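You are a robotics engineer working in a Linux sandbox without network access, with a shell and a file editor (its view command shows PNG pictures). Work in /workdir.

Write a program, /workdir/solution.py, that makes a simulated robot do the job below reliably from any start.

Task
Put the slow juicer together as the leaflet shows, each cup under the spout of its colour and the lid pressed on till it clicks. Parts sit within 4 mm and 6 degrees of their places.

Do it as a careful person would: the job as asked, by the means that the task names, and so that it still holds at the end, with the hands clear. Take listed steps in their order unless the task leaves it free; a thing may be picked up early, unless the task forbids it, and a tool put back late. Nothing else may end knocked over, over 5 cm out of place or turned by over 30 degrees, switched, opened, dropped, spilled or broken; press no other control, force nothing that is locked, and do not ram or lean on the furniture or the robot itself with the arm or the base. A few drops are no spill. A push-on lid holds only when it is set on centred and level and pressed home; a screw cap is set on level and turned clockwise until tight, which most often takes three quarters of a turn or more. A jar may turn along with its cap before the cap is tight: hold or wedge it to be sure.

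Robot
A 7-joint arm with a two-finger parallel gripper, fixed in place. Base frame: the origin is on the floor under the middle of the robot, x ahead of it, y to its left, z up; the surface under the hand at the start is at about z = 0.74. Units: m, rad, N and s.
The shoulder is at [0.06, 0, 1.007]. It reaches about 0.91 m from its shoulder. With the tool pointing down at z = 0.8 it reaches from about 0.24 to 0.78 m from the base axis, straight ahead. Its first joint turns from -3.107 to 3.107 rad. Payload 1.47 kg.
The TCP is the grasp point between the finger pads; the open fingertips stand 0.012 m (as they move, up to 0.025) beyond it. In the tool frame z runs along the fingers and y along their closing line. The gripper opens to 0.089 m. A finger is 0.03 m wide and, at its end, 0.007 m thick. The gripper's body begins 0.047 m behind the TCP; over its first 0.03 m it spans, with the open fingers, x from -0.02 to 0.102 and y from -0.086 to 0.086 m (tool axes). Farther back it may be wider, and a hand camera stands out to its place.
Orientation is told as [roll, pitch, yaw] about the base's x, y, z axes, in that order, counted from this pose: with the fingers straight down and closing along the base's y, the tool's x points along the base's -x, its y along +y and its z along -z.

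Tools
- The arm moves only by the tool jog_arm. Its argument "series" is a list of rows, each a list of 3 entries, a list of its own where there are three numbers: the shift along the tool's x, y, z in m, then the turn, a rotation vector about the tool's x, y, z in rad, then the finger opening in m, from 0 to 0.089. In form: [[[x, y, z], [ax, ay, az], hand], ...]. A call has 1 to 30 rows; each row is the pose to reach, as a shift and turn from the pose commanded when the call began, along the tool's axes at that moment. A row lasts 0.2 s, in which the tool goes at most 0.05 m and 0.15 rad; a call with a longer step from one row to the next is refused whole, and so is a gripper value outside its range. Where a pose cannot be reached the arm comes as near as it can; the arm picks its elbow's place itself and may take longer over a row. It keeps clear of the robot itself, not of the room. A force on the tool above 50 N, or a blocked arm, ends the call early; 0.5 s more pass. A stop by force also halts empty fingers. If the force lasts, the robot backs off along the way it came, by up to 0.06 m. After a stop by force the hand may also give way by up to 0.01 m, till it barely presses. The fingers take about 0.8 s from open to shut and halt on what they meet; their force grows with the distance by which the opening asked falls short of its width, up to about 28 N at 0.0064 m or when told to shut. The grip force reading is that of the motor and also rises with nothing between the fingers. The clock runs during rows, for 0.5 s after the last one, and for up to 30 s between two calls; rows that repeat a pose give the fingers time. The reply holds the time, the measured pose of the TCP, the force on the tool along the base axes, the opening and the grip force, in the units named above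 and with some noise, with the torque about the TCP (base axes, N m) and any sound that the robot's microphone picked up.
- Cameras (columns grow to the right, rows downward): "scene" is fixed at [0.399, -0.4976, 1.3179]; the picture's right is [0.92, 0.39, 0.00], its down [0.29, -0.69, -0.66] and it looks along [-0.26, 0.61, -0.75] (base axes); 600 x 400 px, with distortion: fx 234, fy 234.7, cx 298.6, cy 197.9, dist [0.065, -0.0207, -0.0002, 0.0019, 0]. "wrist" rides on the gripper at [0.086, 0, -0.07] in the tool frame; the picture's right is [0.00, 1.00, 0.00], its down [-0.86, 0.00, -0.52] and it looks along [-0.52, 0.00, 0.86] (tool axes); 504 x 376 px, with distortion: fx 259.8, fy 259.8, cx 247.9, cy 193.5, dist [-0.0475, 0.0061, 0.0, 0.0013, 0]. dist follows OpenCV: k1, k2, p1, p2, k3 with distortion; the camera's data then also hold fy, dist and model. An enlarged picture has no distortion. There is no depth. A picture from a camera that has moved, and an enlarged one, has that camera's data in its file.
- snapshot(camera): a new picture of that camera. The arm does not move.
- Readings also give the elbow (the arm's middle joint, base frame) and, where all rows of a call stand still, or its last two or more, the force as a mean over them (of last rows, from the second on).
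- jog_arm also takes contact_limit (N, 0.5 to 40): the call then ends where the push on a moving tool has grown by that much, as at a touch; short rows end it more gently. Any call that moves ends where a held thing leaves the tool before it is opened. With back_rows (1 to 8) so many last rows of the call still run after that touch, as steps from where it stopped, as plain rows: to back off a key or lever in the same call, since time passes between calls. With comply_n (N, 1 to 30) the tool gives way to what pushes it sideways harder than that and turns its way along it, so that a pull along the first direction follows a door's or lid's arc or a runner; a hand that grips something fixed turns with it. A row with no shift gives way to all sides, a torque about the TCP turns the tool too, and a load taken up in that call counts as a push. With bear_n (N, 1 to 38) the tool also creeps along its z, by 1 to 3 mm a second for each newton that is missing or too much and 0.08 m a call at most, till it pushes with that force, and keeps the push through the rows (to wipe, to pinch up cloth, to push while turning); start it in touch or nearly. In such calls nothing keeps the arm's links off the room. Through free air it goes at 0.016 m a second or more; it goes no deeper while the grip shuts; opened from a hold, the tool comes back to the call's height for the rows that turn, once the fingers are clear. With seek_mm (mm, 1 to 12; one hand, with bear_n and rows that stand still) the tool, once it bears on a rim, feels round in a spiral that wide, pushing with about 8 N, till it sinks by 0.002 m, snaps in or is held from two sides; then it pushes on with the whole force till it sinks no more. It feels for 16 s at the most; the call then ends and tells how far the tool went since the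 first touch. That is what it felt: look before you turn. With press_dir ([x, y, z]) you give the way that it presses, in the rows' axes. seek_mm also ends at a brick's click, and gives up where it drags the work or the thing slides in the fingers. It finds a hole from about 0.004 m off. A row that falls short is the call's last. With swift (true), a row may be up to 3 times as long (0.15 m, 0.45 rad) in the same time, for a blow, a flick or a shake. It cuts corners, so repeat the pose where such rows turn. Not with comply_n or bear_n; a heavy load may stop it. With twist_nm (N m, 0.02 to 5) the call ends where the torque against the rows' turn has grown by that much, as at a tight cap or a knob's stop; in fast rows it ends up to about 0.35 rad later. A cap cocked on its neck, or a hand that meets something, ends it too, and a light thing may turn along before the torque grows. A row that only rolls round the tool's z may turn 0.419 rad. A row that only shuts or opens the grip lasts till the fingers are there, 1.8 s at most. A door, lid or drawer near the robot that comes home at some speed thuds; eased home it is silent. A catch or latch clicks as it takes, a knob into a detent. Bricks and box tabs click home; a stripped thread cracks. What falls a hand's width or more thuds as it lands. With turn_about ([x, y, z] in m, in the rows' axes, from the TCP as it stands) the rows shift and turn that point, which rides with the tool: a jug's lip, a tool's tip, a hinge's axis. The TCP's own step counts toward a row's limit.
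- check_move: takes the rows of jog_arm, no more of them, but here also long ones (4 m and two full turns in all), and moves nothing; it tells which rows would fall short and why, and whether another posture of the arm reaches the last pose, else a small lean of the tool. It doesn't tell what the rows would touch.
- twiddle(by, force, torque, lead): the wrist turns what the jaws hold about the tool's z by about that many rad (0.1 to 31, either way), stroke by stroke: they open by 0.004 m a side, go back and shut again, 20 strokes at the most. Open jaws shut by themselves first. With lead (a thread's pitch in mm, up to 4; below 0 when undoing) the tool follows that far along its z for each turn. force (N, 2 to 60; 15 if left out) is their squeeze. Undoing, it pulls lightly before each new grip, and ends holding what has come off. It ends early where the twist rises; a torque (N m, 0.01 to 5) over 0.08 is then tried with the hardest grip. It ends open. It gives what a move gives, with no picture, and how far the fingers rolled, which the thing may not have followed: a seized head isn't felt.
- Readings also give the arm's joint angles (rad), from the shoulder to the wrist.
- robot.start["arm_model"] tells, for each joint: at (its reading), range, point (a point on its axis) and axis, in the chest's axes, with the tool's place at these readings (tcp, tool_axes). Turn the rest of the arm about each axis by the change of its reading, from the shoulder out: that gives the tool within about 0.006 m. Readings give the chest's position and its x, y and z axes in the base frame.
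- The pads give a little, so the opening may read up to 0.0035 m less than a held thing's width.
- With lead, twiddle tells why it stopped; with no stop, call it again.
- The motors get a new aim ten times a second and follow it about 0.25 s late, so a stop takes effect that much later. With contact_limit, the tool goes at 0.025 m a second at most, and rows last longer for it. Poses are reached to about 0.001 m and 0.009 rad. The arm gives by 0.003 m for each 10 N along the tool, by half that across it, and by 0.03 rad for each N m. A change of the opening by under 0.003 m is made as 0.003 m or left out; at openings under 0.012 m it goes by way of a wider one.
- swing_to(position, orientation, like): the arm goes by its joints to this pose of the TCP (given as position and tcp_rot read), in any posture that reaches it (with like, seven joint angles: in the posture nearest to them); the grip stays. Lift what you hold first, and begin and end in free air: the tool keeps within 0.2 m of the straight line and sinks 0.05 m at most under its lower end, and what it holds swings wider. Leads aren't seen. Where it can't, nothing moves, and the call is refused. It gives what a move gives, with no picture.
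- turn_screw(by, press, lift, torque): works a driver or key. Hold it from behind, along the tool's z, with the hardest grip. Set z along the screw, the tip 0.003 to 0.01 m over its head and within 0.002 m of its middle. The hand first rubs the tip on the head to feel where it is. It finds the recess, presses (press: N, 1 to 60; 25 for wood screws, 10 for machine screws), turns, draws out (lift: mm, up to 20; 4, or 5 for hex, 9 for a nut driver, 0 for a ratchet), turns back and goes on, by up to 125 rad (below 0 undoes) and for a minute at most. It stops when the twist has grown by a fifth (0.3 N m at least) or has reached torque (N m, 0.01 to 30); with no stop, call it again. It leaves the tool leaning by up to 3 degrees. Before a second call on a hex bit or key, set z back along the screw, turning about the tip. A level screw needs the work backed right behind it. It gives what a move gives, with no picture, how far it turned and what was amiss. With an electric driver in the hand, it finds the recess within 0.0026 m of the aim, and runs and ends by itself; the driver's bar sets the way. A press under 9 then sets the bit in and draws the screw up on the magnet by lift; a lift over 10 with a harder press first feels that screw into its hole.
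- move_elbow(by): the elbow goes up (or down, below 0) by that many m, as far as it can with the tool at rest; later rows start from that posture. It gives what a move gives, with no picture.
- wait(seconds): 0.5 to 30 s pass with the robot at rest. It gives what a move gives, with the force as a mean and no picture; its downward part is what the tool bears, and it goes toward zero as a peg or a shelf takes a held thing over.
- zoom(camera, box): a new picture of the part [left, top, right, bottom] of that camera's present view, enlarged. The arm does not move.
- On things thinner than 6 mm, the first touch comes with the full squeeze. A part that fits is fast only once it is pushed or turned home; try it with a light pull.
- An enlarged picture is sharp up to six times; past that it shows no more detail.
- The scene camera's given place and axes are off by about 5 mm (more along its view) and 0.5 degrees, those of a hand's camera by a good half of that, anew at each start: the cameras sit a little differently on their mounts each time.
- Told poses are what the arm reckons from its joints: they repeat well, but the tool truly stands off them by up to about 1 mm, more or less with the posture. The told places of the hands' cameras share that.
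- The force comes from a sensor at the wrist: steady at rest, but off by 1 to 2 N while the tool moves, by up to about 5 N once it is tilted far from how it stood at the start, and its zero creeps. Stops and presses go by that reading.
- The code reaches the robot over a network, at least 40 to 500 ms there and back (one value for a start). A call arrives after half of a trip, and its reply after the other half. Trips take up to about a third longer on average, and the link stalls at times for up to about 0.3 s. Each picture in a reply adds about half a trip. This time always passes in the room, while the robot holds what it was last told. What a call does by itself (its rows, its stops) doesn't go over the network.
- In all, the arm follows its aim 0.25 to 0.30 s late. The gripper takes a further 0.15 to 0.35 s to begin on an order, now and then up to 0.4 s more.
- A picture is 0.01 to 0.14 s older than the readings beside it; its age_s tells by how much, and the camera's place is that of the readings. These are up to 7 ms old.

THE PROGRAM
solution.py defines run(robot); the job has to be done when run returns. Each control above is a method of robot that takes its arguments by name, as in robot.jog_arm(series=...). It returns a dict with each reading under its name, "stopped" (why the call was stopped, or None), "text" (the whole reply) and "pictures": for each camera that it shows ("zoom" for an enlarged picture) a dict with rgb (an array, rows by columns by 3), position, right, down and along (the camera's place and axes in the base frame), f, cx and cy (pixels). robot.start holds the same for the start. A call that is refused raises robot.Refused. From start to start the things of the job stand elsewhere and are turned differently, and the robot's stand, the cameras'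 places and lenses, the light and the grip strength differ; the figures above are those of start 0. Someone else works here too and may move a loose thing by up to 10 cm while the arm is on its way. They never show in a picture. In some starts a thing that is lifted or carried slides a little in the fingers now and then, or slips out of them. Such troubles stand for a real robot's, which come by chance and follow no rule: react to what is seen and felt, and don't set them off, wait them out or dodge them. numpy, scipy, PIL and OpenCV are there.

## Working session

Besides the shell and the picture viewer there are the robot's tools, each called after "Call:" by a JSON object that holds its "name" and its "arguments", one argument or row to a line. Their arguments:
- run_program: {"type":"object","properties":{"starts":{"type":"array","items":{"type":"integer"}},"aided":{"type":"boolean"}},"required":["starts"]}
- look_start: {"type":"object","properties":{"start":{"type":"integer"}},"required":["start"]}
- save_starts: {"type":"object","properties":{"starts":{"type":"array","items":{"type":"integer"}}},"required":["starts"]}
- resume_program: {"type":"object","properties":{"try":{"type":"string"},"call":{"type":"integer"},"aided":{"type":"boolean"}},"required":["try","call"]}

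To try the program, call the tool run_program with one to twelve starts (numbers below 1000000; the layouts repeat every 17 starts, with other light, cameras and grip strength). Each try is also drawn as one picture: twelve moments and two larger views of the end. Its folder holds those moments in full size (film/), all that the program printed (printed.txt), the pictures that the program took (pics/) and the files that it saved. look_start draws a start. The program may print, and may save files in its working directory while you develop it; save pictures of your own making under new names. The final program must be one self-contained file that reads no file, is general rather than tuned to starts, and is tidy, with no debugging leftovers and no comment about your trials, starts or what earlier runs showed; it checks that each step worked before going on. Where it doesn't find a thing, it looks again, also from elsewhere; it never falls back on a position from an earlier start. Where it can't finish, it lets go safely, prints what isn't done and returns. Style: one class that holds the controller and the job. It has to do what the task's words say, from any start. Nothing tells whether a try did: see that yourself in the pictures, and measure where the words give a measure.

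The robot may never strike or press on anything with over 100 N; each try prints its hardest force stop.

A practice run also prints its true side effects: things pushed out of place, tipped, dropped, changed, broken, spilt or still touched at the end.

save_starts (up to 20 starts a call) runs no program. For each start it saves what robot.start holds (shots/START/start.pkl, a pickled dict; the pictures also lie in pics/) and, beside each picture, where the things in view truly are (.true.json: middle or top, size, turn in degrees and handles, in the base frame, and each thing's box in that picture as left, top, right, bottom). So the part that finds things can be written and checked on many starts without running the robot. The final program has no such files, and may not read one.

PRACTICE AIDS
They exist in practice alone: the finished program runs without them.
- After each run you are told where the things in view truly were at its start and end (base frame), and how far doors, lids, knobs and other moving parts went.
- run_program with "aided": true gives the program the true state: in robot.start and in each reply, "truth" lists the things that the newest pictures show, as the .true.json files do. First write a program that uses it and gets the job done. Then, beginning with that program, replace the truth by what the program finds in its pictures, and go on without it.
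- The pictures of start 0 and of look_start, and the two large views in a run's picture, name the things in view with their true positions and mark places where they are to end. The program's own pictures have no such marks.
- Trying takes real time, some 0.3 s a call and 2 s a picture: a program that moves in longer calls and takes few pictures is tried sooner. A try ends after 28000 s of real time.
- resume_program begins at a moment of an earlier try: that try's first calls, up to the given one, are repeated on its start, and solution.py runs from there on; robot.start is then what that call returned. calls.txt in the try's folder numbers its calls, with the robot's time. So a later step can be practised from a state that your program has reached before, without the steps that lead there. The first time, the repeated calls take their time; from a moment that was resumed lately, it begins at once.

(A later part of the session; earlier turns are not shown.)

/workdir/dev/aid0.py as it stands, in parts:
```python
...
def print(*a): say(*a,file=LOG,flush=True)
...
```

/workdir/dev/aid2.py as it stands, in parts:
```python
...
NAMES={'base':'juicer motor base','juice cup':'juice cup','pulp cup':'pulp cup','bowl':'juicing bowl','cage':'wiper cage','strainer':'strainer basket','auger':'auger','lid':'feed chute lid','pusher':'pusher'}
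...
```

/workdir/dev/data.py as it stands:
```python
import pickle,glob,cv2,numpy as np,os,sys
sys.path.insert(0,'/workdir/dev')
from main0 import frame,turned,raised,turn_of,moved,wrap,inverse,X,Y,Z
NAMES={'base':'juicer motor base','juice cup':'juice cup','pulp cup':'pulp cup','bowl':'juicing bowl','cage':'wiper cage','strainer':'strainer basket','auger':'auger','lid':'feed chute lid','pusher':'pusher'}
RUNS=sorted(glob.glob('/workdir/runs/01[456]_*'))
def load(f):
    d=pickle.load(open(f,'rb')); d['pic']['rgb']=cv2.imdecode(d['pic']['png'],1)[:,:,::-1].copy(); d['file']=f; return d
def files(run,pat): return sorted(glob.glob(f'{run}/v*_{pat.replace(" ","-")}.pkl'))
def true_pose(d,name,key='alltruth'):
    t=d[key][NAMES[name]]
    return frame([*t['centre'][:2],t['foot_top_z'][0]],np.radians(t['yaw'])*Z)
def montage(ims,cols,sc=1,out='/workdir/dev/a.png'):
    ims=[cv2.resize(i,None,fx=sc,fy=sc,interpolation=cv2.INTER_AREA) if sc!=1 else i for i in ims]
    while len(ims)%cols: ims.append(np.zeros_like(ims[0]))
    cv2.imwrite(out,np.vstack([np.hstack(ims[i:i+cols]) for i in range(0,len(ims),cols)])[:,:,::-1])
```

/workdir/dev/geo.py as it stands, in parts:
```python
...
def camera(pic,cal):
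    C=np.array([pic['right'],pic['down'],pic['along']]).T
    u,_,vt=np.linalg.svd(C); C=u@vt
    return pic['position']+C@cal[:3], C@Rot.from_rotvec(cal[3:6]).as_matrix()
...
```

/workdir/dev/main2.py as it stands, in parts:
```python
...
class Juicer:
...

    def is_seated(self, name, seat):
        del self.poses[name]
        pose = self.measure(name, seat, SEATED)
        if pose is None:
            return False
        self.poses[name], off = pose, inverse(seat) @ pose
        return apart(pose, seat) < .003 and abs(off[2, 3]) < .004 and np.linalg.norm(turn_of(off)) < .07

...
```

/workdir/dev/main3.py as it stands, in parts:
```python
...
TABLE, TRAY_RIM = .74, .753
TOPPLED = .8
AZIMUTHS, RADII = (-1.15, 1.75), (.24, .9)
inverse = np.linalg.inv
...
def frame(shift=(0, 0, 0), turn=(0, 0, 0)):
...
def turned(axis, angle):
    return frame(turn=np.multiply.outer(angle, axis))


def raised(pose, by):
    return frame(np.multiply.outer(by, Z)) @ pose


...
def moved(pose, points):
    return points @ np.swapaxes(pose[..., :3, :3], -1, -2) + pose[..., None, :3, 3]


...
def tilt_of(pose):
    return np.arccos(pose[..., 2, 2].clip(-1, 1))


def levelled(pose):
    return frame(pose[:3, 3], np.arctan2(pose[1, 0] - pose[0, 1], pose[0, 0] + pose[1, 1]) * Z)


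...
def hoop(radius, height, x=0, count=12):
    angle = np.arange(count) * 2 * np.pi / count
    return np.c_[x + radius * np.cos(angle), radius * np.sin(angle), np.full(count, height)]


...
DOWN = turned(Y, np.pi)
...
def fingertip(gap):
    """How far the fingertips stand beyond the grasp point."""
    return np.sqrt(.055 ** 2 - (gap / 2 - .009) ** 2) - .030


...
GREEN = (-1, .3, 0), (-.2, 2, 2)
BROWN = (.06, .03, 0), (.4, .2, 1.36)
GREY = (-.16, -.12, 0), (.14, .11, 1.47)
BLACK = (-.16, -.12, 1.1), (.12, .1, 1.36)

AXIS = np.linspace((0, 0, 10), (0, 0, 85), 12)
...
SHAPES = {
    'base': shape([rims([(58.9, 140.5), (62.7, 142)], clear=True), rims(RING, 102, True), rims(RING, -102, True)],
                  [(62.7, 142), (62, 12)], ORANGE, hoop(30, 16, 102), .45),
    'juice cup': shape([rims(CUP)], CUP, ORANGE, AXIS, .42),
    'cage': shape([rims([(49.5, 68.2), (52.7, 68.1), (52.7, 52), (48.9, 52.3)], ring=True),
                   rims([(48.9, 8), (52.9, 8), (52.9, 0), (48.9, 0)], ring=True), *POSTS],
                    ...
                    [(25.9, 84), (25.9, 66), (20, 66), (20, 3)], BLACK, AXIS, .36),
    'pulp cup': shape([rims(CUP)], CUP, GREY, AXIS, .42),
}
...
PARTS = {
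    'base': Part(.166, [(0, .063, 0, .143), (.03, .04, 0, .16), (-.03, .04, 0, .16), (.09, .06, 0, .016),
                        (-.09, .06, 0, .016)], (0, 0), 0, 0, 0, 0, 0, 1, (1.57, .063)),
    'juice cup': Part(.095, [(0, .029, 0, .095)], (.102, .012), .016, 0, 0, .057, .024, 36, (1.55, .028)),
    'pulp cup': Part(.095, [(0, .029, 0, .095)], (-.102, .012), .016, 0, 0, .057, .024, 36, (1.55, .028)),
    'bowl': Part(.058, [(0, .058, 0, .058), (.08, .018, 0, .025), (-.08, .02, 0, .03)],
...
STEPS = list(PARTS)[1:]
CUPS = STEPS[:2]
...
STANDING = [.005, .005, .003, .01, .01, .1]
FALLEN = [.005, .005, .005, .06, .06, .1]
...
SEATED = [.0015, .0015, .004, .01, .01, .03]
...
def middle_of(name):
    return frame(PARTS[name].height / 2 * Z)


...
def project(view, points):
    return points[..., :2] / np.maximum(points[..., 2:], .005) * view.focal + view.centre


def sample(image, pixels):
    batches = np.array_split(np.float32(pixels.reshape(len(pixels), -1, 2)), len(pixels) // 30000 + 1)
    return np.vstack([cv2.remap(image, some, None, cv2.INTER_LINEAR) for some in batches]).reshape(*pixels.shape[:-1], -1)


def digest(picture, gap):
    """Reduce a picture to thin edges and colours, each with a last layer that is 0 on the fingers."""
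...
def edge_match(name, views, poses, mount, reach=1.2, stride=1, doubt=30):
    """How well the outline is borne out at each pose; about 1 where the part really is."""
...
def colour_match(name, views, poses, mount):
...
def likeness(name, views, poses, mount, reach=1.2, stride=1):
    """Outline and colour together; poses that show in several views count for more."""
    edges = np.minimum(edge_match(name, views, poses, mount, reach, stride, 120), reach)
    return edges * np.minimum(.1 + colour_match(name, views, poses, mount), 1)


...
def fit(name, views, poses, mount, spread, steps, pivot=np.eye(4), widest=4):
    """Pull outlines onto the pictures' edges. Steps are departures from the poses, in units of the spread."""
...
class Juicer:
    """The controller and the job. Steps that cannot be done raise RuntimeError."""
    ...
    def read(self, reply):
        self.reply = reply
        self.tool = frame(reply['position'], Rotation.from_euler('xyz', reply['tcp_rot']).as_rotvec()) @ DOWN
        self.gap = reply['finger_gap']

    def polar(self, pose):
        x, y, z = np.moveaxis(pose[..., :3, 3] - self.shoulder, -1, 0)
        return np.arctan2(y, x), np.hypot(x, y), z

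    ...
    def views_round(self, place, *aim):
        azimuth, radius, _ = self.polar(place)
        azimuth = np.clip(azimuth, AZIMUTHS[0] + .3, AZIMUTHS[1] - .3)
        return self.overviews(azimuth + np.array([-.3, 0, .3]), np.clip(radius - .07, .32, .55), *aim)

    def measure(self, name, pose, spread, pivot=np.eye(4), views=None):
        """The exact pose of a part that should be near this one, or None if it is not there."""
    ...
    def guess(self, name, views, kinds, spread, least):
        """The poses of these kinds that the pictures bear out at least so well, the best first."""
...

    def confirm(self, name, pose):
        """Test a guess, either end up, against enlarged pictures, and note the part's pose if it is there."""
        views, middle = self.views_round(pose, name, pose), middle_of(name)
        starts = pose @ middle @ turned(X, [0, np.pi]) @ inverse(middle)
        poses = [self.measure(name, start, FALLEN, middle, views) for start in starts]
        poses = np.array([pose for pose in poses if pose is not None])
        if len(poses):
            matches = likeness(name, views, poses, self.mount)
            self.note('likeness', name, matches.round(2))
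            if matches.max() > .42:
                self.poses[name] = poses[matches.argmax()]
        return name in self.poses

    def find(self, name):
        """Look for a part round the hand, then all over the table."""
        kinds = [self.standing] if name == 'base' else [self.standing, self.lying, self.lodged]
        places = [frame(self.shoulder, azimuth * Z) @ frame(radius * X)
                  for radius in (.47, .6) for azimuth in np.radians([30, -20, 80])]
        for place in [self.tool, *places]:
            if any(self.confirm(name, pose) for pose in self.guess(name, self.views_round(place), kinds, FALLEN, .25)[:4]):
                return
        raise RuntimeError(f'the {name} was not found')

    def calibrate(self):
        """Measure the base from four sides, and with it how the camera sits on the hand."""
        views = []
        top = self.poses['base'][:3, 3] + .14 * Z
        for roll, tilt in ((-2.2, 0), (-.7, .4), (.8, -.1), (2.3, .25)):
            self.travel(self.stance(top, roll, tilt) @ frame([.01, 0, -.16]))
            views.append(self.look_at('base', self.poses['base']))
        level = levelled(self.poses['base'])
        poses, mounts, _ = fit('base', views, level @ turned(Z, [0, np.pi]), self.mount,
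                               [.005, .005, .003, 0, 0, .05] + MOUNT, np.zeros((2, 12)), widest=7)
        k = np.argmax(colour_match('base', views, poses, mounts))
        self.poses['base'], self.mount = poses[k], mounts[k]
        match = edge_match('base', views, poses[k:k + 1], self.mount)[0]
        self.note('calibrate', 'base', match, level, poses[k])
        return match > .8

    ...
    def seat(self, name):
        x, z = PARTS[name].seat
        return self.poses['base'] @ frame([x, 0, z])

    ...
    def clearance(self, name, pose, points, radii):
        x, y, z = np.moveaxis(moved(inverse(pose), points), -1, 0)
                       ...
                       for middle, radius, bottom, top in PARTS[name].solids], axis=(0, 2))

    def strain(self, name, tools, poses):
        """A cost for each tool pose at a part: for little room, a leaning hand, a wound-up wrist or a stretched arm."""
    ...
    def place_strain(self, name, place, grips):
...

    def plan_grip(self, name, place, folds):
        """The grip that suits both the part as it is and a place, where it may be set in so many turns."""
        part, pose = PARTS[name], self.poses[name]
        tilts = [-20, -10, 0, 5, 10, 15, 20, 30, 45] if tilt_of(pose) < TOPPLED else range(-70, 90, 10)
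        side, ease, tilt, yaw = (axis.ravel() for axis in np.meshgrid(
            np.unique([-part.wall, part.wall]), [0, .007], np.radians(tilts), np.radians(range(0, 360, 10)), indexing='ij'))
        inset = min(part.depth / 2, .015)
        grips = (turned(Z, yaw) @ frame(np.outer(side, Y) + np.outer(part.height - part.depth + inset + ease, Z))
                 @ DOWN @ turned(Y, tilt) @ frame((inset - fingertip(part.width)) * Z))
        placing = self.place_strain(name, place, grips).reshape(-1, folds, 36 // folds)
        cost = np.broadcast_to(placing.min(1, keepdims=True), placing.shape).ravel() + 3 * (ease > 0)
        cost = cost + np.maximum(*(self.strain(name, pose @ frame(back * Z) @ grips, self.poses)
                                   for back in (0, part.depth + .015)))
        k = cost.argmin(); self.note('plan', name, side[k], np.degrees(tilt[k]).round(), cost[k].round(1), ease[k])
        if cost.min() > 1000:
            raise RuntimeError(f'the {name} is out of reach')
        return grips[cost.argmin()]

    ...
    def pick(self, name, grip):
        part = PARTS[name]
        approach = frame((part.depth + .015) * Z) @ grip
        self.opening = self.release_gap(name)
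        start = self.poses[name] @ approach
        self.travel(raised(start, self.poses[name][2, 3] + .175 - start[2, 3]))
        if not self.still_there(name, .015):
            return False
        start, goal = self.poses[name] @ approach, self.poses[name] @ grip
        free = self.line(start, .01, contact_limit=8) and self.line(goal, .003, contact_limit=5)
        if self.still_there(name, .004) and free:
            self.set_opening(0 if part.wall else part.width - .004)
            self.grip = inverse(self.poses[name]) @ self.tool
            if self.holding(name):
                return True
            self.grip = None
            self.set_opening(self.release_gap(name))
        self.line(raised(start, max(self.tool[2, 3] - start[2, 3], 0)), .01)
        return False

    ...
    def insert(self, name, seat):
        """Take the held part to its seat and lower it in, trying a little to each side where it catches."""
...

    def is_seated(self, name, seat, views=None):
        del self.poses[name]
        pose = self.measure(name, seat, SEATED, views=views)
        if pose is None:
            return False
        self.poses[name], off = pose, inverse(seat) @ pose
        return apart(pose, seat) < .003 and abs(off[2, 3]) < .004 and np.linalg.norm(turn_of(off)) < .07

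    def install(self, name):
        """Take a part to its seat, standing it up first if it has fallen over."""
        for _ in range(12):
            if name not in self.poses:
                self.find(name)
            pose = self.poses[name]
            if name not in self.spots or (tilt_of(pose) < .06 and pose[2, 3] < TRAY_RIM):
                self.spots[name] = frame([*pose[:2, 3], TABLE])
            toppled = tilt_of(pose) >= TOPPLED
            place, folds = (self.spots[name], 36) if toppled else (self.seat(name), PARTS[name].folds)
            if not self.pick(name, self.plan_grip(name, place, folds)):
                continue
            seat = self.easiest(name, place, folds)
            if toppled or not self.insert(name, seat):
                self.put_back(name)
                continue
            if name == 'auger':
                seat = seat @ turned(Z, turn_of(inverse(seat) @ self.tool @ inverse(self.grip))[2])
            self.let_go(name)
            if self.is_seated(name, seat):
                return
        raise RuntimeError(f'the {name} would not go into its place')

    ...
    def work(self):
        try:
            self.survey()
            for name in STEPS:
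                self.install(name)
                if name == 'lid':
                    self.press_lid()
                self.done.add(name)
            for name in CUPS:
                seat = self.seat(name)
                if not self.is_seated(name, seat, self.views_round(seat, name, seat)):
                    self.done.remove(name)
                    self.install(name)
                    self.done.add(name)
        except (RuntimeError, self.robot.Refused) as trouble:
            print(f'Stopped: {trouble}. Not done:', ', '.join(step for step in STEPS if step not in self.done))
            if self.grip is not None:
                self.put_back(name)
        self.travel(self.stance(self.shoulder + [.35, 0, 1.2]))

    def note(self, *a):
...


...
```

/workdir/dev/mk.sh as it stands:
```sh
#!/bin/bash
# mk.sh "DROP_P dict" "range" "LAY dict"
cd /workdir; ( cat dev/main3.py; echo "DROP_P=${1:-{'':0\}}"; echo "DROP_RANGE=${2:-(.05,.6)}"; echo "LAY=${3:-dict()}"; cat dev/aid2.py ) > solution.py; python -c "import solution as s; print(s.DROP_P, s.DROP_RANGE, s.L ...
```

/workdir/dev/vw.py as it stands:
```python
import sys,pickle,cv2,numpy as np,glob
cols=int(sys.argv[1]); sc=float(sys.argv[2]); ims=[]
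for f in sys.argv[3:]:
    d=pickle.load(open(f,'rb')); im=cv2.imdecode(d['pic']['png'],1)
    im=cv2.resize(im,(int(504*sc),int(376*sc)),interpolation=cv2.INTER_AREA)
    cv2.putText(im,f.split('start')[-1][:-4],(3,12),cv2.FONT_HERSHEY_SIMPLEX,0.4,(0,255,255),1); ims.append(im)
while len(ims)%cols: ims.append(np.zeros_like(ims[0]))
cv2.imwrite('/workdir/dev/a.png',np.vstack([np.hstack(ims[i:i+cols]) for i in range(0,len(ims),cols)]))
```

```bash
cd /workdir && ls runs/024_start125/*.pkl | head -20; python dev/vw.py 3 .9 runs/024_start125/v00[369]* runs/024_start125/v012* runs/024_start125/v03[069]* runs/024_start125/v042*; cat dev/t18.py; cat dev/ly.py
```

```text
runs/024_start125/v003__overview.pkl
runs/024_start125/v006__overview.pkl
runs/024_start125/v009__overview.pkl
runs/024_start125/v012__overview.pkl
runs/024_start125/v015_base_calibrate.pkl
runs/024_start125/v018_base_calibrate.pkl
runs/024_start125/v021_base_calibrate.pkl
runs/024_start125/v024_base_calibrate.pkl
runs/024_start125/v027_pulp-cup_overview.pkl
runs/024_start125/v030_pulp-cup_overview.pkl
runs/024_start125/v033_pulp-cup_overview.pkl
runs/024_start125/v036_pulp-cup_confirm.pkl
runs/024_start125/v039_pulp-cup_confirm.pkl
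runs/024_start125/v042_pulp-cup_confirm.pkl
runs/024_start125/v045_juice-cup_stillthere.pkl
runs/024_start125/v048_juice-cup_stillthere.pkl
runs/024_start125/v052_juice-cup_checkgrip.pkl
runs/024_start125/v055_juice-cup_checkgrip.pkl
runs/024_start125/v057_juice-cup_checkgrip.pkl
runs/024_start125/v060_juice-cup_checkgrip.pkl
from ly import *
import sys,collections
from multiprocessing import Pool
def one(fs):
    ds=[load(f) for f in fs]; name=nameof(fs[0]); t=ds[-1]['alltruth'][NAMES[name]]
    views=[digest(d['pic'],d['gap']) for d in ds]; j=job(ds,name); mid=middle_of(name)
    P=j.guess(name,views,[j.standing,j.lying,j.lodged],FALLEN,.25)
    e=np.linalg.norm((P@mid)[:,:3,3]-t['centre'],axis=1); q=likeness(name,views,P,j.mount) if len(P) else []
    return f"{fs[0][22:31]} {name:9s} {t['tilt']:3d} "+' '.join(f'{a:.2f}{"*" if b<.008 else ""}' for a,b in list(zip(q,e))[:5])
def sv(d):
    fs=sorted(glob.glob(d+'/v*_overview.pkl'))[:4]; ds=[load(f) for f in fs]; views=[digest(x['pic'],x['gap']) for x in ds]
    last=load(sorted(glob.glob(d+'/v*_stillthere.pkl'))[0]); j=job(ds,'x'); j.poses={}; out={}
    t=last['alltruth']['juice cup']; last['poses'].setdefault('juice cup',frame([*t['centre'][:2],t['foot_top_z'][0]]))
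    for name in SHAPES:
        P=j.guess(name,views,[j.standing],STANDING,.1); q=likeness(name,views,P,j.mount); ok=apart(P,last['poses'][name])<.012
        out[name]=(q[ok].max() if ok.any() else 0, q[apart(P,last['poses'][name])>.04].max(initial=0))
        j.poses[name]=last['poses'][name]; j.mount=last['mount']
    return out
if __name__=='__main__':
    cv2.setNumThreads(1)
    S=[fs for fs in sets(['022','021_start103']) if nameof(fs[0]) and not ('021_start103' in fs[0] and int(fs[0].split('/')[-1][1:4])>200)]
    with Pool(2) as p:
        R=p.map(sv,sorted(glob.glob('/workdir/runs/01[78]*')+glob.glob('/workdir/runs/022*')))
    for n in SHAPES: v=np.array([r[n] for r in R]); print(n,'true',np.sort(v[:,0])[:5].round(2),'false',np.sort(v[:,1])[-4:].round(2))
import sys,glob,pickle,cv2,numpy as np,time,re
sys.path.insert(0,'/workdir/dev')
import main2 as M
from main2 import *
from data import load,NAMES,montage
def sets(pats):
    out=[]
    for d in sorted(sum([glob.glob('/workdir/runs/'+p+'*') for p in pats],[])):
        fs=sorted(glob.glob(d+'/v*_overview.pkl'))[4:]
        i=0
        while i+2<len(fs):
            n=[int(f.split('/')[-1][1:4]) for f in fs[i:i+3]]
            if n[2]-n[0]<=8: out.append(fs[i:i+3]); i+=3
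            else: i+=1
    return out
def job(ds,name):
    j=Juicer.__new__(Juicer); j.mount=ds[0]['mount']; j.poses={k:v for k,v in ds[-1]['poses'].items() if k!=name}; j.random=np.random.default_rng(0); j.notes=[]
    j.note=lambda *a:j.notes.append(a); return j
def overlay(d,name,pose,mount,col=(0,255,255),im=None):
    v=digest(d['pic'],d['gap']); im=d['pic']['rgb'].copy() if im is None else im
    pl=(inverse(v.camera@mount)@pose)[None]; pts,_,seen=outline(name,inverse(pl)[:,:3,3],1); px=project(v,moved(pl,pts))[0]
    return im,px[seen[0]]
def crop(d,name,pose,mount,centre,half=45,sc=3):
    im,px=overlay(d,name,pose,mount); v=digest(d['pic'],d['gap'])
    c=project(v,moved(inverse(v.camera@mount),np.array([centre])))[0].astype(int)
    im=cv2.copyMakeBorder(im,600,600,600,600,0); c=c.clip(-500,1000)
    o=cv2.resize(im[c[1]-half+600:c[1]+half+600,c[0]-half+600:c[0]+half+600],None,fx=sc,fy=sc,interpolation=cv2.INTER_CUBIC)
    if o.shape[:2]!=(2*half*sc,2*half*sc): return np.zeros((2*half*sc,2*half*sc,3),np.uint8)
    for p in (px-c+half+.5)*sc: cv2.circle(o,p.astype(int).tolist(),1,(0,255,255),-1)
    return o
def nameof(f): return f.split('/')[-1].split('_')[1].replace('-',' ')
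```

View /workdir/dev/a.png

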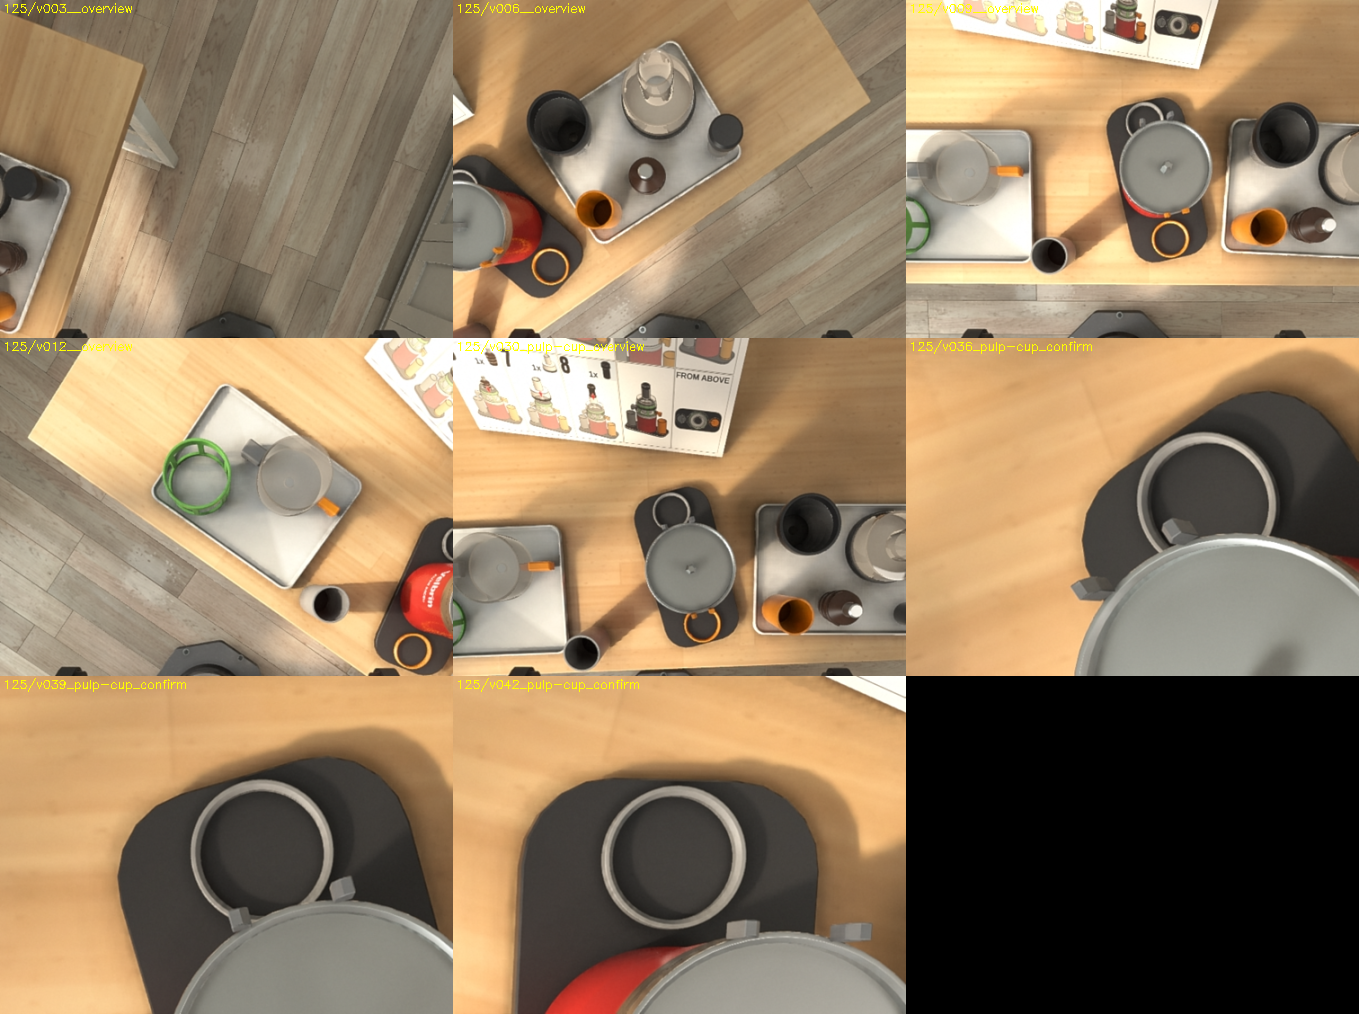

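```bash
cd /workdir/dev && sed -i 's/main2/main3/' ly.py && cat data.py && cat > t19.py <<'EOF'
from ly import *
import main3 as M
d='/workdir/runs/024_start125'
for fs in (sorted(glob.glob(d+'/v*_overview.pkl'))[:4],sorted(glob.glob(d+'/v*_overview.pkl'))[4:7]):
    ds=[load(f) for f in fs]; views=[digest(x['pic'],x['gap']) for x in ds]
    last=load(sorted(glob.glob(d+'/v*_stillthere.pkl'))[0]); mount=last['mount']
    name='pulp cup'; P=frame([.301,.416,.74])[None]
    P=fit(name,views,P,mount,STANDING,np.zeros((1,6)),middle_of(name))[0]
    print(P[0,:3,3],edge_match(name,views,P,mount),colour_match(name,views,P,mount),likeness(name,views,P,mount))
    for v in views:
        f=sample(v.colours,project(v,moved(inverse(v.camera@mount)@P,SHAPES[name].marks)))[0]
        print(edge_match(name,[v],P,mount).round(2),f[::3].round(2).tolist())
EOF
python t19.py
```

```text
import pickle,glob,cv2,numpy as np,os,sys
sys.path.insert(0,'/workdir/dev')
from main0 import frame,turned,raised,turn_of,moved,wrap,inverse,X,Y,Z
NAMES={'base':'juicer motor base','juice cup':'juice cup','pulp cup':'pulp cup','bowl':'juicing bowl','cage':'wiper cage','strainer':'strainer basket','auger':'auger','lid':'feed chute lid','pusher':'pusher'}
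RUNS=sorted(glob.glob('/workdir/runs/01[456]_*'))
def load(f):
    d=pickle.load(open(f,'rb')); d['pic']['rgb']=cv2.imdecode(d['pic']['png'],1)[:,:,::-1].copy(); d['file']=f; return d
def files(run,pat): return sorted(glob.glob(f'{run}/v*_{pat.replace(" ","-")}.pkl'))
def true_pose(d,name,key='alltruth'):
    t=d[key][NAMES[name]]
    return frame([*t['centre'][:2],t['foot_top_z'][0]],np.radians(t['yaw'])*Z)
def montage(ims,cols,sc=1,out='/workdir/dev/a.png'):
    ims=[cv2.resize(i,None,fx=sc,fy=sc,interpolation=cv2.INTER_AREA) if sc!=1 else i for i in ims]
    while len(ims)%cols: ims.append(np.zeros_like(ims[0]))
    cv2.imwrite(out,np.vstack([np.hstack(ims[i:i+cols]) for i in range(0,len(ims),cols)])[:,:,::-1])
[0.30207149 0.41615481 0.74036547] [0.8828125] [0.06215921] [0.1149635]
[0.] [[0.0, 0.0, 0.0, 0.0], [0.0, 0.0, 0.0, 0.0], [0.0, 0.0, 0.0, 0.0], [0.0, 0.0, 0.0, 0.0]]
[0.4] [[0.0, 0.0, 0.0, 0.0], [0.0, 0.0, 0.0, 0.0], [0.0, 0.0, 0.0, 0.0], [0.0, 0.0, 0.0, 0.0]]
[0.8] [[0.20999999344348907, 0.10999999940395355, 0.9800000190734863, 1.0], [0.23999999463558197, 0.10000000149011612, 0.9700000286102295, 1.0], [0.27000001072883606, 0.10000000149011612, 0.949999988079071, 1.0], [0.3199999928474426, 0.10999999940395355, 0.9100000262260437, 1.0]]
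[0.82] [[0.17000000178813934, 0.14000000059604645, 1.090000033378601, 1.0], [0.25, 0.12999999523162842, 0.949999988079071, 1.0], [0.2800000011920929, 0.12999999523162842, 0.9300000071525574, 1.0], [0.27000001072883606, 0.14000000059604645, 0.9599999785423279, 1.0]]
[0.30079153 0.41688362 0.73726472] [0.9385986] [0.52375278] [0.46704711]
[0.28] [[0.10000000149011612, 0.10000000149011612, 1.1399999856948853, 0.0], [0.0, 0.0, 0.0, 0.0], [0.0, 0.0, 0.0, 0.0], [0.0, 0.0, 0.0, 0.0]]
[0.94] [[0.12999999523162842, 0.10999999940395355, 1.4299999475479126, 1.0], [0.14000000059604645, 0.15000000596046448, 0.9399999976158142, 1.0], [0.18000000715255737, 0.09000000357627869, 0.8199999928474426, 1.0], [0.18000000715255737, 0.10000000149011612, 0.8500000238418579, 1.0]]
[0.79] [[0.15000000596046448, 0.09000000357627869, 0.9900000095367432, 1.0], [0.1599999964237213, 0.09000000357627869, 0.9900000095367432, 1.0], [0.1599999964237213, 0.09000000357627869, 0.9800000190734863, 1.0], [0.18000000715255737, 0.10000000149011612, 0.9700000286102295, 1.0]]
```

```bash
cd /workdir/dev && cat > t20.py <<'EOF'
from ly import *
from multiprocessing import Pool
def tp(t): return frame([*t['centre'][:2],t['foot_top_z'][0]],np.radians(t['yaw'])*Z)
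def sv(d):
    fs=sorted(glob.glob(d+'/v*_overview.pkl'))[:4]
    st=sorted(glob.glob(d+'/v*_stillthere.pkl'))
    if len(fs)<4 or not st: return None
    ds=[load(f) for f in fs]; views=[digest(x['pic'],x['gap']) for x in ds]; mount=load(st[0])['mount']; T=ds[-1]['alltruth']; out={}
    def col(P,pts):
        f=np.vstack([sample(v.colours,project(v,moved(inverse(v.camera@mount)@P[None],pts)))[0] for v in views]); return f[f[:,3]>.99,:3]
    for n in SHAPES:
        if NAMES[n] not in T: continue
        P=tp(T[NAMES[n]]); out[n]=col(P,SHAPES[n].marks); out[n+' e']=edge_match(n,views,fit(n,views,P[None],mount,STANDING,np.zeros((1,6)),middle_of(n))[0],mount,1.2,1,120)[0]; out[n+' c']=colour_match(n,views,P[None],mount)[0]
    out['white']=col(tp(T[NAMES['base']]),hoop(.035,.14))
    if NAMES['pulp cup'] in T: out['pulp top']=col(tp(T[NAMES['pulp cup']]),hoop(.02,.085))
    return d,out
if __name__=='__main__':
    cv2.setNumThreads(1)
    with Pool(2) as p: R=[r for r in p.map(sv,sorted(glob.glob('/workdir/runs/01[78]*')+glob.glob('/workdir/runs/02[234]*'))) if r]
    pickle.dump(R,open('cols.pkl','wb')); print(len(R))
    np.set_printoptions(precision=2,suppress=True,linewidth=200)
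    for n in [*SHAPES,'white','pulp top']:
        m=np.array([np.median(r[n],0) for d,r in R if n in r]); w=np.array([np.median(r['white'],0) for d,r in R if n in r])
        print(f'{n:10s}',m.min(0),m.max(0),'norm',(m-w).min(0),(m-w).max(0), *(('col',np.sort([r[n+' c'] for d,r in R if n in r])[:4],'edge',np.sort([r[n+' e'] for d,r in R if n in r])[:3]) if n in SHAPES else ()))
EOF
python t20.py
```

```text
31
base       [0.29 0.41 1.29] [0.42 0.63 1.44] norm [ 0.28  0.42 -0.24] [ 0.41  0.61 -0.06] col [0.47 0.48 0.5  0.51] edge [0.88 0.88 0.91]
juice cup  [0.53 0.47 0.91] [0.83 0.82 1.05] norm [ 0.61  0.46 -0.66] [ 0.82  0.81 -0.47] col [0.72 0.72 0.78 0.81] edge [0.39 0.43 0.48]
cage       [-0.43  0.32  1.36] [-0.24  0.59  1.48] norm [-0.38  0.38 -0.17] [-0.26  0.54 -0.03] col [0.69 0.8  0.81 0.82] edge [0.67 0.68 0.69]
strainer   [-0.08 -0.07  1.22] [0.06 0.08 1.35] norm [-0.   -0.01 -0.33] [ 0.04  0.02 -0.19] col [0.71 0.74 0.79 0.8 ] edge [0.68 0.68 0.72]
lid        [-0.06 -0.05  1.29] [0.08 0.1  1.43] norm [ 0.01  0.   -0.24] [ 0.06  0.04 -0.08] col [0.79 0.85 0.85 0.86] edge [0.78 0.8  0.8 ]
bowl       [0.34 0.67 1.35] [0.48 1.   1.51] norm [ 0.39  0.7  -0.13] [ 0.47  0.93 -0.02] col [0.86 0.88 0.94 0.95] edge [0.78 0.81 0.83]
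auger      [0.12 0.05 1.2 ] [0.27 0.18 1.33] norm [ 0.19  0.08 -0.36] [ 0.24  0.13 -0.17] col [0.68 0.68 0.7  0.72] edge [0.66 0.67 0.68]
pusher     [-0.07 -0.08  1.19] [0.06 0.07 1.35] norm [-0.01 -0.04 -0.34] [ 0.04  0.02 -0.16] col [0.82 0.83 0.84 0.84] edge [0.6  0.61 0.64]
pulp cup   [-0.08 -0.07  0.82] [0.26 0.13 1.01] norm [-0.02 -0.06 -0.65] [ 0.25  0.06 -0.5 ] col [0.05 0.77 0.77 0.88] edge [0.49 0.49 0.51]
white      [-0.08 -0.06  1.43] [0.05 0.08 1.58] norm [0. 0. 0.] [0. 0. 0.]
pulp top   [-0.1  -0.09  1.02] [0.15 0.11 1.17] norm [-0.03 -0.03 -0.5 ] [ 0.14  0.04 -0.35]
```

```bash
cd /workdir/dev && cat tplan.py | head -40; ls ../shots | head -30; python - <<'EOF'
import pickle,glob,json
print(glob.glob('/workdir/shots/1/*'),glob.glob('/workdir/shots/1/pics/*'))
EOF
```

```text
import sys,pickle,json,time,numpy as np
sys.path.insert(0,'/workdir'); import solution as S
from solution import *
import re
txt=open('/workdir/dev/truths.txt').read().split('\n'); TR={}
for l in txt:
    if l and l[0]!=' ': k=int(l.split()[0]); TR[k]={}
    elif l.strip():
        m=re.match(r'\s+([a-z ]+) (\[.*?\]) (\[.*?\]) (\S+) (\S+) (\S+)',l); TR[k][m[1]]=dict(centre=eval(m[2]),yaw=float(m[4]),foot_top_z=[float(m[6])])
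class R: pass
for k in range(17):
    r=R(); r.start=pickle.load(open(f'/workdir/shots/{k}/start.pkl','rb')); a=Aided(r); a.truth=TR[k]; out=[]
    a.note=lambda *x: out.append(f'{x[1][:5]} {np.sign(x[3]):+.0f} {x[5]:.0f} {x[7]:.1f}')
    for n in PARTS: a.poses[n]=a.true_pose(n)
    t=time.time()
    for n in ORDER:
        a.plan_grip(n); a.poses[n]=a.seat(n)
    print(k,' | '.join(out),round(time.time()-t,1))
0
1
10
11
12
13
14
15
16
2
3
4
5
6
7
8
9
['/workdir/shots/1/start.pkl', '/workdir/shots/1/pics'] ['/workdir/shots/1/pics/000_wrist.true.json', '/workdir/shots/1/pics/000_scene.png', '/workdir/shots/1/pics/000_wrist.json', '/workdir/shots/1/pics/000_scene.json', '/workdir/shots/1/pics/000_scene.true.json', '/workdir/shots/1/pics/000_wrist.png']
```

```bash
cd /workdir && python - <<'EOF'
p='dev/main3.py'; s=open(p).read()
def rep(a,b,n=1):
    global s
    assert s.count(a)==n,(a,s.count(a))
    s=s.replace(a,b)
rep("""BROWN = (.06, .03, 0), (.4, .2, 1.36)
GREY = (-.16, -.12, 0), (.14, .11, 1.47)
BLACK = (-.16, -.12, 1.1), (.12, .1, 1.36)
""","""BROWN = (.06, .02, 0), (.4, .22, 1.38)
GREY = (-.16, -.12, 0), (.2, .14, 1.5)
BLACK = (-.16, -.12, 1.1), (.12, .11, 1.38)
""")
rep("""CUP, GREY, AXIS, .42)""","""CUP, GREY, hoop(20, 85), .42)""")
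a=s.index("    def confirm(self"); b=s.index("    def calibrate")
s=s[:a]+'''    def confirm(self, name, pose):
        """Test a guess, either end up, against enlarged pictures. Gives the better match and its pose."""
        views, middle = self.views_round(pose, name, pose), middle_of(name)
        starts = pose @ middle @ turned(X, [0, np.pi]) @ inverse(middle)
        poses = [self.measure(name, start, FALLEN, middle, views) for start in starts]
        poses = np.array([pose] + [pose for pose in poses if pose is not None])
        matches = likeness(name, views, poses, self.mount)
        self.note('likeness', name, matches.round(2))
        return matches.max(), poses[matches.argmax()]

    def find(self, name):
        """Look for a part round the hand, then all over the table, till there is no doubt. Else take the best match."""
        kinds, tested = [self.standing], []
        if name != 'base':
            kinds += [self.lying] + [self.lodged] * (name in self.spots)
        places = [frame(self.shoulder, azimuth * Z) @ frame(radius * X)
                  for radius in (.47, .6) for azimuth in np.radians([30, -20, 80])]
        guesses = (pose for place in [self.tool, *places]
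                   for pose in self.guess(name, self.views_round(place), kinds, FALLEN, .25)[:4])
        for pose in guesses:
            if not any(np.allclose(pose[:3, 2:], other[:3, 2:], atol=[.15, .01]) for _, other in tested):
                tested.append(self.confirm(name, pose))
                if tested[-1][0] > .7:
                    break
        match, pose = max(tested, key=lambda test: test[0], default=(0, None))
        if match < .42:
            raise RuntimeError(f'the {name} was not found')
        self.poses[name] = pose

'''+s[b:]
rep("pose[2, 3] < TRAY_RIM):","pose[2, 3] < TABLE + .009):")
rep("""    def is_seated(self, name, seat, views=None):
        del self.poses[name]
        pose = self.measure(name, seat, SEATED, views=views)
""","""    def is_seated(self, name, seat):
        del self.poses[name]
        pose = self.measure(name, seat, SEATED)
""")
rep("""                if not self.is_seated(name, seat, self.views_round(seat, name, seat)):
                    self.done.remove(name)
""","""                if self.measure(name, seat, SEATED, views=self.views_round(seat, name, seat)) is None:
                    del self.poses[name]
                    self.done.remove(name)
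""")
rep("""        k = cost.argmin(); self.note('plan', name, side[k], np.degrees(tilt[k]).round(), cost[k].round(1), ease[k])
""","""        self.note('plan', name, *(v[cost.argmin()] for v in (side, np.degrees(tilt).round(), cost.round(1), ease)))
""")
open(p,'w').write(s)
EOF
head -14 dev/truths.txt
cat > dev/t21.py <<'EOF'
import sys,pickle,json,time,re,numpy as np
sys.path.insert(0,'/workdir/dev')
from main3 import *
from data import NAMES
from multiprocessing import Pool
TR={}
for l in open('/workdir/dev/truths.txt').read().split('\n'):
    if l and l[0]!=' ': k=int(l.split()[0]); TR[k]={}
    elif l.strip():
        m=re.match(r'\s+([a-z ]+) (\[.*?\]) (\[.*?\]) (\S+) (\S+) (\S+)',l); TR[k][m[1]]=dict(centre=eval(m[2]),size=eval(m[3]),yaw=float(m[4]),foot=float(m[6]))
class R: pass
def setup(k):
    r=R(); r.start=pickle.load(open(f'/workdir/shots/{k}/start.pkl','rb')); j=Juicer(r)
    for n in PARTS:
        t=TR[k][NAMES[n]]; j.poses[n]=frame([*t['centre'][:2],t['foot']],np.radians(t['yaw'])*Z)
    return j
def one(k):
    j=setup(k); g=np.random.default_rng(k); out=[]; notes=[]; j.note=lambda *a:notes.append(a)
    tray=[v for n,v in TR[k].items() if 'tray' in n][0]; back=turned(Z,np.radians(-90 if abs(tray['yaw']+90)<20 else -45)+np.pi/2)[:3,0]; along=np.cross(Z,back)
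    base=j.poses['base'][:3,3]
    for n in STEPS:
        home=j.poses[n]; j.spots[n]=frame([*home[:2,3],TABLE])
        for i in range(0 if n in('bowl','cage','lid') else 3):
            while True:
                c=base+g.uniform(-.14,.17)*back+g.uniform(-.3,.3)*along; tilt,h=PARTS[n].lying; c[2]=TABLE+h
                P=frame(c)@turned(Z,g.uniform(0,6.3))@turned(Y,tilt)@inverse(middle_of(n))
                pts=moved(P,np.vstack([hoop(r,e,m) for m,r,*ee in PARTS[n].solids for e in ee]))[None]
                if min(j.clearance(o,p,pts,0)[0] for o,p in j.poses.items() if o!=n)>.003: break
            j.poses[n]=P
            try: j.plan_grip(n,j.spots[n],36)
            except RuntimeError: pass
            c1=notes[-1][4]; t1=notes[-1][3]
            ps=j.place_strain; j.place_strain=lambda n,p,g:np.zeros(len(g))
            try: j.plan_grip(n,j.spots[n],36)
            except RuntimeError: pass
            j.place_strain=ps
            out.append((k,n,j.polar(frame(c))[1],np.hypot(*(c-base)[:2]),c1,t1,notes[-1][4],j.polar(home)[1]))
        j.poses[n]=j.seat(n)
    return out
if __name__=='__main__':
    cv2.setNumThreads(1); t=time.time()
    with Pool(2) as p: O=sum(p.map(one,range(17)),[])
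    print(time.time()-t)
    for n in STEPS:
        v=np.array([o[2:] for o in O if o[1]==n])
        if len(v): print(n,len(v),'standup <20 %.2f <50 %.2f <1000 %.2f'%tuple((v[:,2]<x).mean() for x in (20,50,1000)),'pickonly <20 %.2f <50 %.2f <1000 %.2f'%tuple((v[:,4]<x).mean() for x in (20,50,1000)),'tilts',np.percentile(v[:,3],[10,50,90]))
    pickle.dump(O,open('/workdir/dev/mc.pkl','wb'))
EOF
OMP_NUM_THREADS=1 python dev/t21.py
```

```text
0 [0.4125, 0.2099, 1.0496] [0.0, 0.0, 0.0] [ 0.399  -0.4976  1.3179] [-0.0001, 0.0, 1.0069]
     juicer motor base [0.498, 0.16, 0.823] [0.276, 0.136, 0.166] -90.0 0 0.74
     juice cup [0.378, 0.033, 0.787] [0.058, 0.058, 0.095] 112.0 0 0.74
     pulp cup [0.379, 0.38, 0.792] [0.058, 0.058, 0.095] -90.0 0 0.745
     juicing bowl [0.496, 0.44, 0.774] [0.192, 0.116, 0.058] -90.0 0 0.745
     wiper cage [0.404, 0.566, 0.779] [0.106, 0.106, 0.068] -90.0 0 0.745
     strainer basket [0.505, -0.072, 0.786] [0.094, 0.094, 0.082] -90.0 0 0.745
     auger [0.391, -0.147, 0.79] [0.062, 0.062, 0.091] -90.0 0 0.745
     pusher [0.37, -0.261, 0.789] [0.052, 0.052, 0.088] -24.0 0 0.745
     feed chute lid [0.493, -0.232, 0.807] [0.125, 0.125, 0.125] -90.0 0 0.745
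     grey drying tray [0.453, 0.48, 0.746] [0.3, 0.23, 0.013] -90.0 0 0.74
     slow juicer leaflet [0.797, 0.231, 0.873] [0.42, 0.193, 0.265] -93.0 0 0.74
1 [0.3903, 0.097, 1.1] [-0.003, 0.0, 0.0] [0.0518 0.6498 1.3182] [0.0, 0.0001, 1.007]
     juicer motor base [0.345, 0.43, 0.823] [0.276, 0.136, 0.166] -45.0 0 0.74multiprocessing.pool.RemoteTraceback: 
"""
Traceback (most recent call last):
  File "/workdir/dev/t21.py", line 19, in one
    tray=[v for n,v in TR[k].items() if 'tray' in n][0]; back=turned(Z,np.radians(-90 if abs(tray['yaw']+90)<20 else -45)+np.pi/2)[:3,0]; along=np.cross(Z,back)
         ~~~~~~~~~~~~~~~~~~~~~~~~~~~~~~~~~~~~~~~~~~~^^^
IndexError: list index out of range
"""

The above exception was the direct cause of the following exception:

Traceback (most recent call last):
  File "/workdir/dev/t21.py", line 42, in <module>
    with Pool(2) as p: O=sum(p.map(one,range(17)),[])
                             ~~~~~^^^^^^^^^^^^^^^
IndexError: list index out of range
```

```bash
cd /workdir && sed -i "s/tray=\[v for n,v in TR\[k\].items() if 'tray' in n\]\[0\]/tray=TR[k]['wiper cage']/" dev/t21.py && grep -E "leaflet|motor" dev/truths.txt | cut -c1-110 | paste - - | awk '{$1=$1};1' | cut -c18-190 | head -17; OMP_NUM_THREADS=1 python dev/t21.py
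```

```text
 [0.498, 0.16, 0.823] [0.276, 0.136, 0.166] -90.0 0 0.74 slow juicer leaflet [0.797, 0.231, 0.873] [0.42, 0.193, 0.265] -93.0 0 0.74
 [0.345, 0.43, 0.823] [0.276, 0.136, 0.166] -45.0 0 0.74 juicer motor base [0.391, 0.391, 0.823] [0.276, 0.136, 0.166] -50.0 0 0.74
 [0.389, 0.385, 0.823] [0.276, 0.136, 0.166] -170.0 0 0.74 juicer motor base [0.438, 0.391, 0.823] [0.276, 0.136, 0.166] -50.0 0 0.74
 [0.598, 0.174, 0.823] [0.276, 0.136, 0.166] -92.0 0 0.74 juicer motor base [0.51, 0.383, 0.823] [0.276, 0.136, 0.166] -122.0 0 0.74
 [0.356, 0.303, 0.823] [0.276, 0.136, 0.166] 113.0 0 0.74 juicer motor base [0.548, 0.16, 0.823] [0.276, 0.136, 0.166] -90.0 0 0.74
 [0.421, 0.453, 0.823] [0.276, 0.136, 0.166] 41.0 0 0.74 juicer motor base [0.32, 0.54, 0.823] [0.276, 0.136, 0.166] 48.0 0 0.74
 [0.336, 0.436, 0.823] [0.276, 0.136, 0.166] -47.0 0 0.74 juicer motor base [0.327, 0.42, 0.823] [0.276, 0.136, 0.166] -128.0 0 0.74
 [0.42, 0.406, 0.823] [0.276, 0.136, 0.166] 65.0 0 0.74 juicer motor base [0.328, 0.334, 0.823] [0.276, 0.136, 0.166] 129.0 0 0.74
 [0.302, 0.523, 0.823] [0.276, 0.136, 0.166] -120.0 0 0.74 juicer motor base [0.698, 0.103, 0.823] [0.276, 0.136, 0.166] -172.0 0 0.74
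193.60211634635925
juice cup 51 standup <20 0.37 <50 0.41 <1000 0.53 pickonly <20 0.41 <50 0.41 <1000 0.53 tilts [-70. -50.  80.]
pulp cup 51 standup <20 0.47 <50 0.49 <1000 0.76 pickonly <20 0.49 <50 0.49 <1000 0.76 tilts [-70.  50.  80.]
strainer 51 standup <20 0.98 <50 0.98 <1000 1.00 pickonly <20 0.98 <50 0.98 <1000 1.00 tilts [-60.  30.  60.]
auger 51 standup <20 0.80 <50 0.82 <1000 0.88 pickonly <20 0.82 <50 0.82 <1000 0.88 tilts [-70.  40.  70.]
pusher 51 standup <20 0.84 <50 0.84 <1000 0.88 pickonly <20 0.84 <50 0.84 <1000 0.88 tilts [-50.  50.  80.]
```

```bash
cd /workdir && cat > dev/t22.py <<'EOF'
from t21 import *
def variants(j,name,place):
    part,pose=PARTS[name],j.poses[name]; res=[]
    tilts=range(-70,90,10)
    eases=[0,.007,-.015,-.03,-.045] if name in CUPS else [0,.007]
    side,ease,tilt,yaw=(a.ravel() for a in np.meshgrid([0.],eases,np.radians(tilts),np.radians(range(0,360,10)),indexing='ij'))
    inset=min(part.depth/2,.015)
    grips=(turned(Z,yaw)@frame(np.outer(side,Y)+np.outer(part.height-part.depth+inset+ease,Z))@DOWN@turned(Y,tilt)@frame((inset-fingertip(part.width))*Z))
    placing=j.place_strain(name,place,grips).reshape(-1,36,1); pl=np.broadcast_to(placing.min(1,keepdims=True),placing.shape).ravel()
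    ok=tilt_of(pose@grips@DOWN)<1.3
    def S(T):
        o=np.full(len(T),2000.); o[ok]=j.strain(name,T[ok],j.poses); return o
    at=S(pose@grips); ax=S(pose@frame((part.depth+.015)*Z)@grips); tz=S(pose@grips@frame(-.04*Z))
    old=ease>=0
    res=[(pl+np.maximum(at,ax))[old].min(),(pl+np.maximum(at,tz))[old].min(),(pl+np.maximum(at,tz)).min(),np.maximum(at,tz).min()]
    j.release_gap=lambda n:PARTS[n].width+.01
    at=S(pose@grips); tz=S(pose@grips@frame(-.04*Z)); del j.release_gap
    return res+[(pl+np.maximum(at,tz)).min(),np.maximum(at,tz).min()]
def one(k):
    j=setup(k); g=np.random.default_rng(k); out=[]
    tray=TR[k]['wiper cage']; back=turned(Z,np.radians(-90 if abs(tray['yaw']+90)<20 else -45)+np.pi/2)[:3,0]; along=np.cross(Z,back)
    base=j.poses['base'][:3,3]
    for n in STEPS:
        home=j.poses[n]; j.spots[n]=frame([*home[:2,3],TABLE])
        for i in range(0 if n in('bowl','cage','lid','strainer') else 2):
            while True:
                c=base+g.uniform(-.14,.17)*back+g.uniform(-.3,.3)*along; tilt,h=PARTS[n].lying; c[2]=TABLE+h
                P=frame(c)@turned(Z,g.uniform(0,6.3))@turned(Y,tilt)@inverse(middle_of(n))
                pts=moved(P,np.vstack([hoop(r,e,m) for m,r,*ee in PARTS[n].solids for e in np.linspace(*ee,4)]))[None]
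                if min(j.clearance(o,p,pts,0)[0] for o,p in j.poses.items() if o!=n)>.003: break
            j.poses[n]=P
            out.append((k,n,j.polar(frame(c))[1],np.hypot(*(c-base)[:2]),*variants(j,n,j.spots[n])))
        j.poses[n]=j.seat(n)
    return out
if __name__=='__main__':
    cv2.setNumThreads(1); t=time.time()
    with Pool(2) as p: O=sum(p.map(one,range(17)),[])
    print(time.time()-t,'old, toolz, +deep, pickonly, +narrow, narrow pickonly')
    for n in STEPS:
        v=np.array([o[2:] for o in O if o[1]==n])
        if len(v): print(n,len(v),'<50',(v[:,2:]<50).mean(0).round(2),'<1000',(v[:,2:]<1000).mean(0).round(2)); print(v[v[:,-1]>1000][:,:2].round(2).tolist())
EOF
cd dev; OMP_NUM_THREADS=1 python t22.py
```

```text
87.67845821380615 old, toolz, +deep, pickonly, +narrow, narrow pickonly
juice cup 34 <50 [0.47 0.65 0.71 0.82 0.74 0.82] <1000 [0.56 0.79 0.85 0.85 0.85 0.85]
[[0.62, 0.13], [0.77, 0.21], [0.82, 0.25], [0.83, 0.25], [0.75, 0.22]]
pulp cup 34 <50 [0.41 0.74 0.79 0.85 0.76 0.82] <1000 [0.68 0.82 0.85 0.88 0.85 0.88]
[[0.7, 0.18], [0.78, 0.26], [0.79, 0.3], [0.83, 0.19]]
auger 34 <50 [0.85 0.94 0.94 0.94 0.94 0.94] <1000 [0.94 0.97 0.97 0.97 0.97 0.97]
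[[0.59, 0.11]]
pusher 34 <50 [0.76 0.85 0.85 0.85 0.85 0.85] <1000 [0.85 0.91 0.91 0.91 0.91 0.91]
[[0.67, 0.18], [0.67, 0.15], [0.75, 0.24]]
```

```bash
cd /workdir && python - <<'EOF'
p='dev/main3.py'; s=open(p).read()
def rep(a,b,n=1):
    global s
    assert s.count(a)==n,(a,s.count(a))
    s=s.replace(a,b)
rep("""    def plan_grip(self, name, place, folds):
""","""    def approach(self, name, grips):
        \"\"\"Where the hand stands before it closes in: back along the part's axis, or its own to take a lying part round.\"\"\"
        if is_toppled(self.poses[name]) and not PARTS[name].wall:
            return grips @ frame(-.04 * Z)
        return raised(grips, PARTS[name].depth + .015)

    def plan_grip(self, name, place, folds):
""")
rep("""        tilts = [-20, -10, 0, 5, 10, 15, 20, 30, 45] if tilt_of(pose) < TOPPLED else range(-70, 90, 10)
        side, ease, tilt, yaw = (axis.ravel() for axis in np.meshgrid(
            np.unique([-part.wall, part.wall]), [0, .007], np.radians(tilts), np.radians(range(0, 360, 10)), indexing='ij'))
""","""        tilts = range(-70, 90, 10) if is_toppled(pose) else [-20, -10, 0, 5, 10, 15, 20, 30, 45]
        eases = [0, .007, -.02, -.04] if is_toppled(pose) and name in CUPS else [0, .007]
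        side, ease, tilt, yaw = (axis.ravel() for axis in np.meshgrid(
            np.unique([-part.wall, part.wall]), eases, np.radians(tilts), np.radians(range(0, 360, 10)), indexing='ij'))
""")
rep("""        cost = cost + np.maximum(*(self.strain(name, pose @ frame(back * Z) @ grips, self.poses)
                                   for back in (0, part.depth + .015)))
""","""        cost += np.maximum(*(self.strain(name, pose @ tools, self.poses) for tools in (grips, self.approach(name, grips))))
""")
rep("""        approach = frame((part.depth + .015) * Z) @ grip
""","""        approach = self.approach(name, grip)
""")
rep("""TOPPLED = .8
""","")
rep("""def levelled(pose):""","""def is_toppled(pose):
    return tilt_of(pose) > .8


def levelled(pose):""")
rep("toppled = tilt_of(pose) >= TOPPLED","toppled = is_toppled(pose)")
open(p,'w').write(s)
EOF
dev/mk.sh "{'':.4}" "(.03,.55)"
```

```text
{'': 0.4} (0.03, 0.55) {}
```

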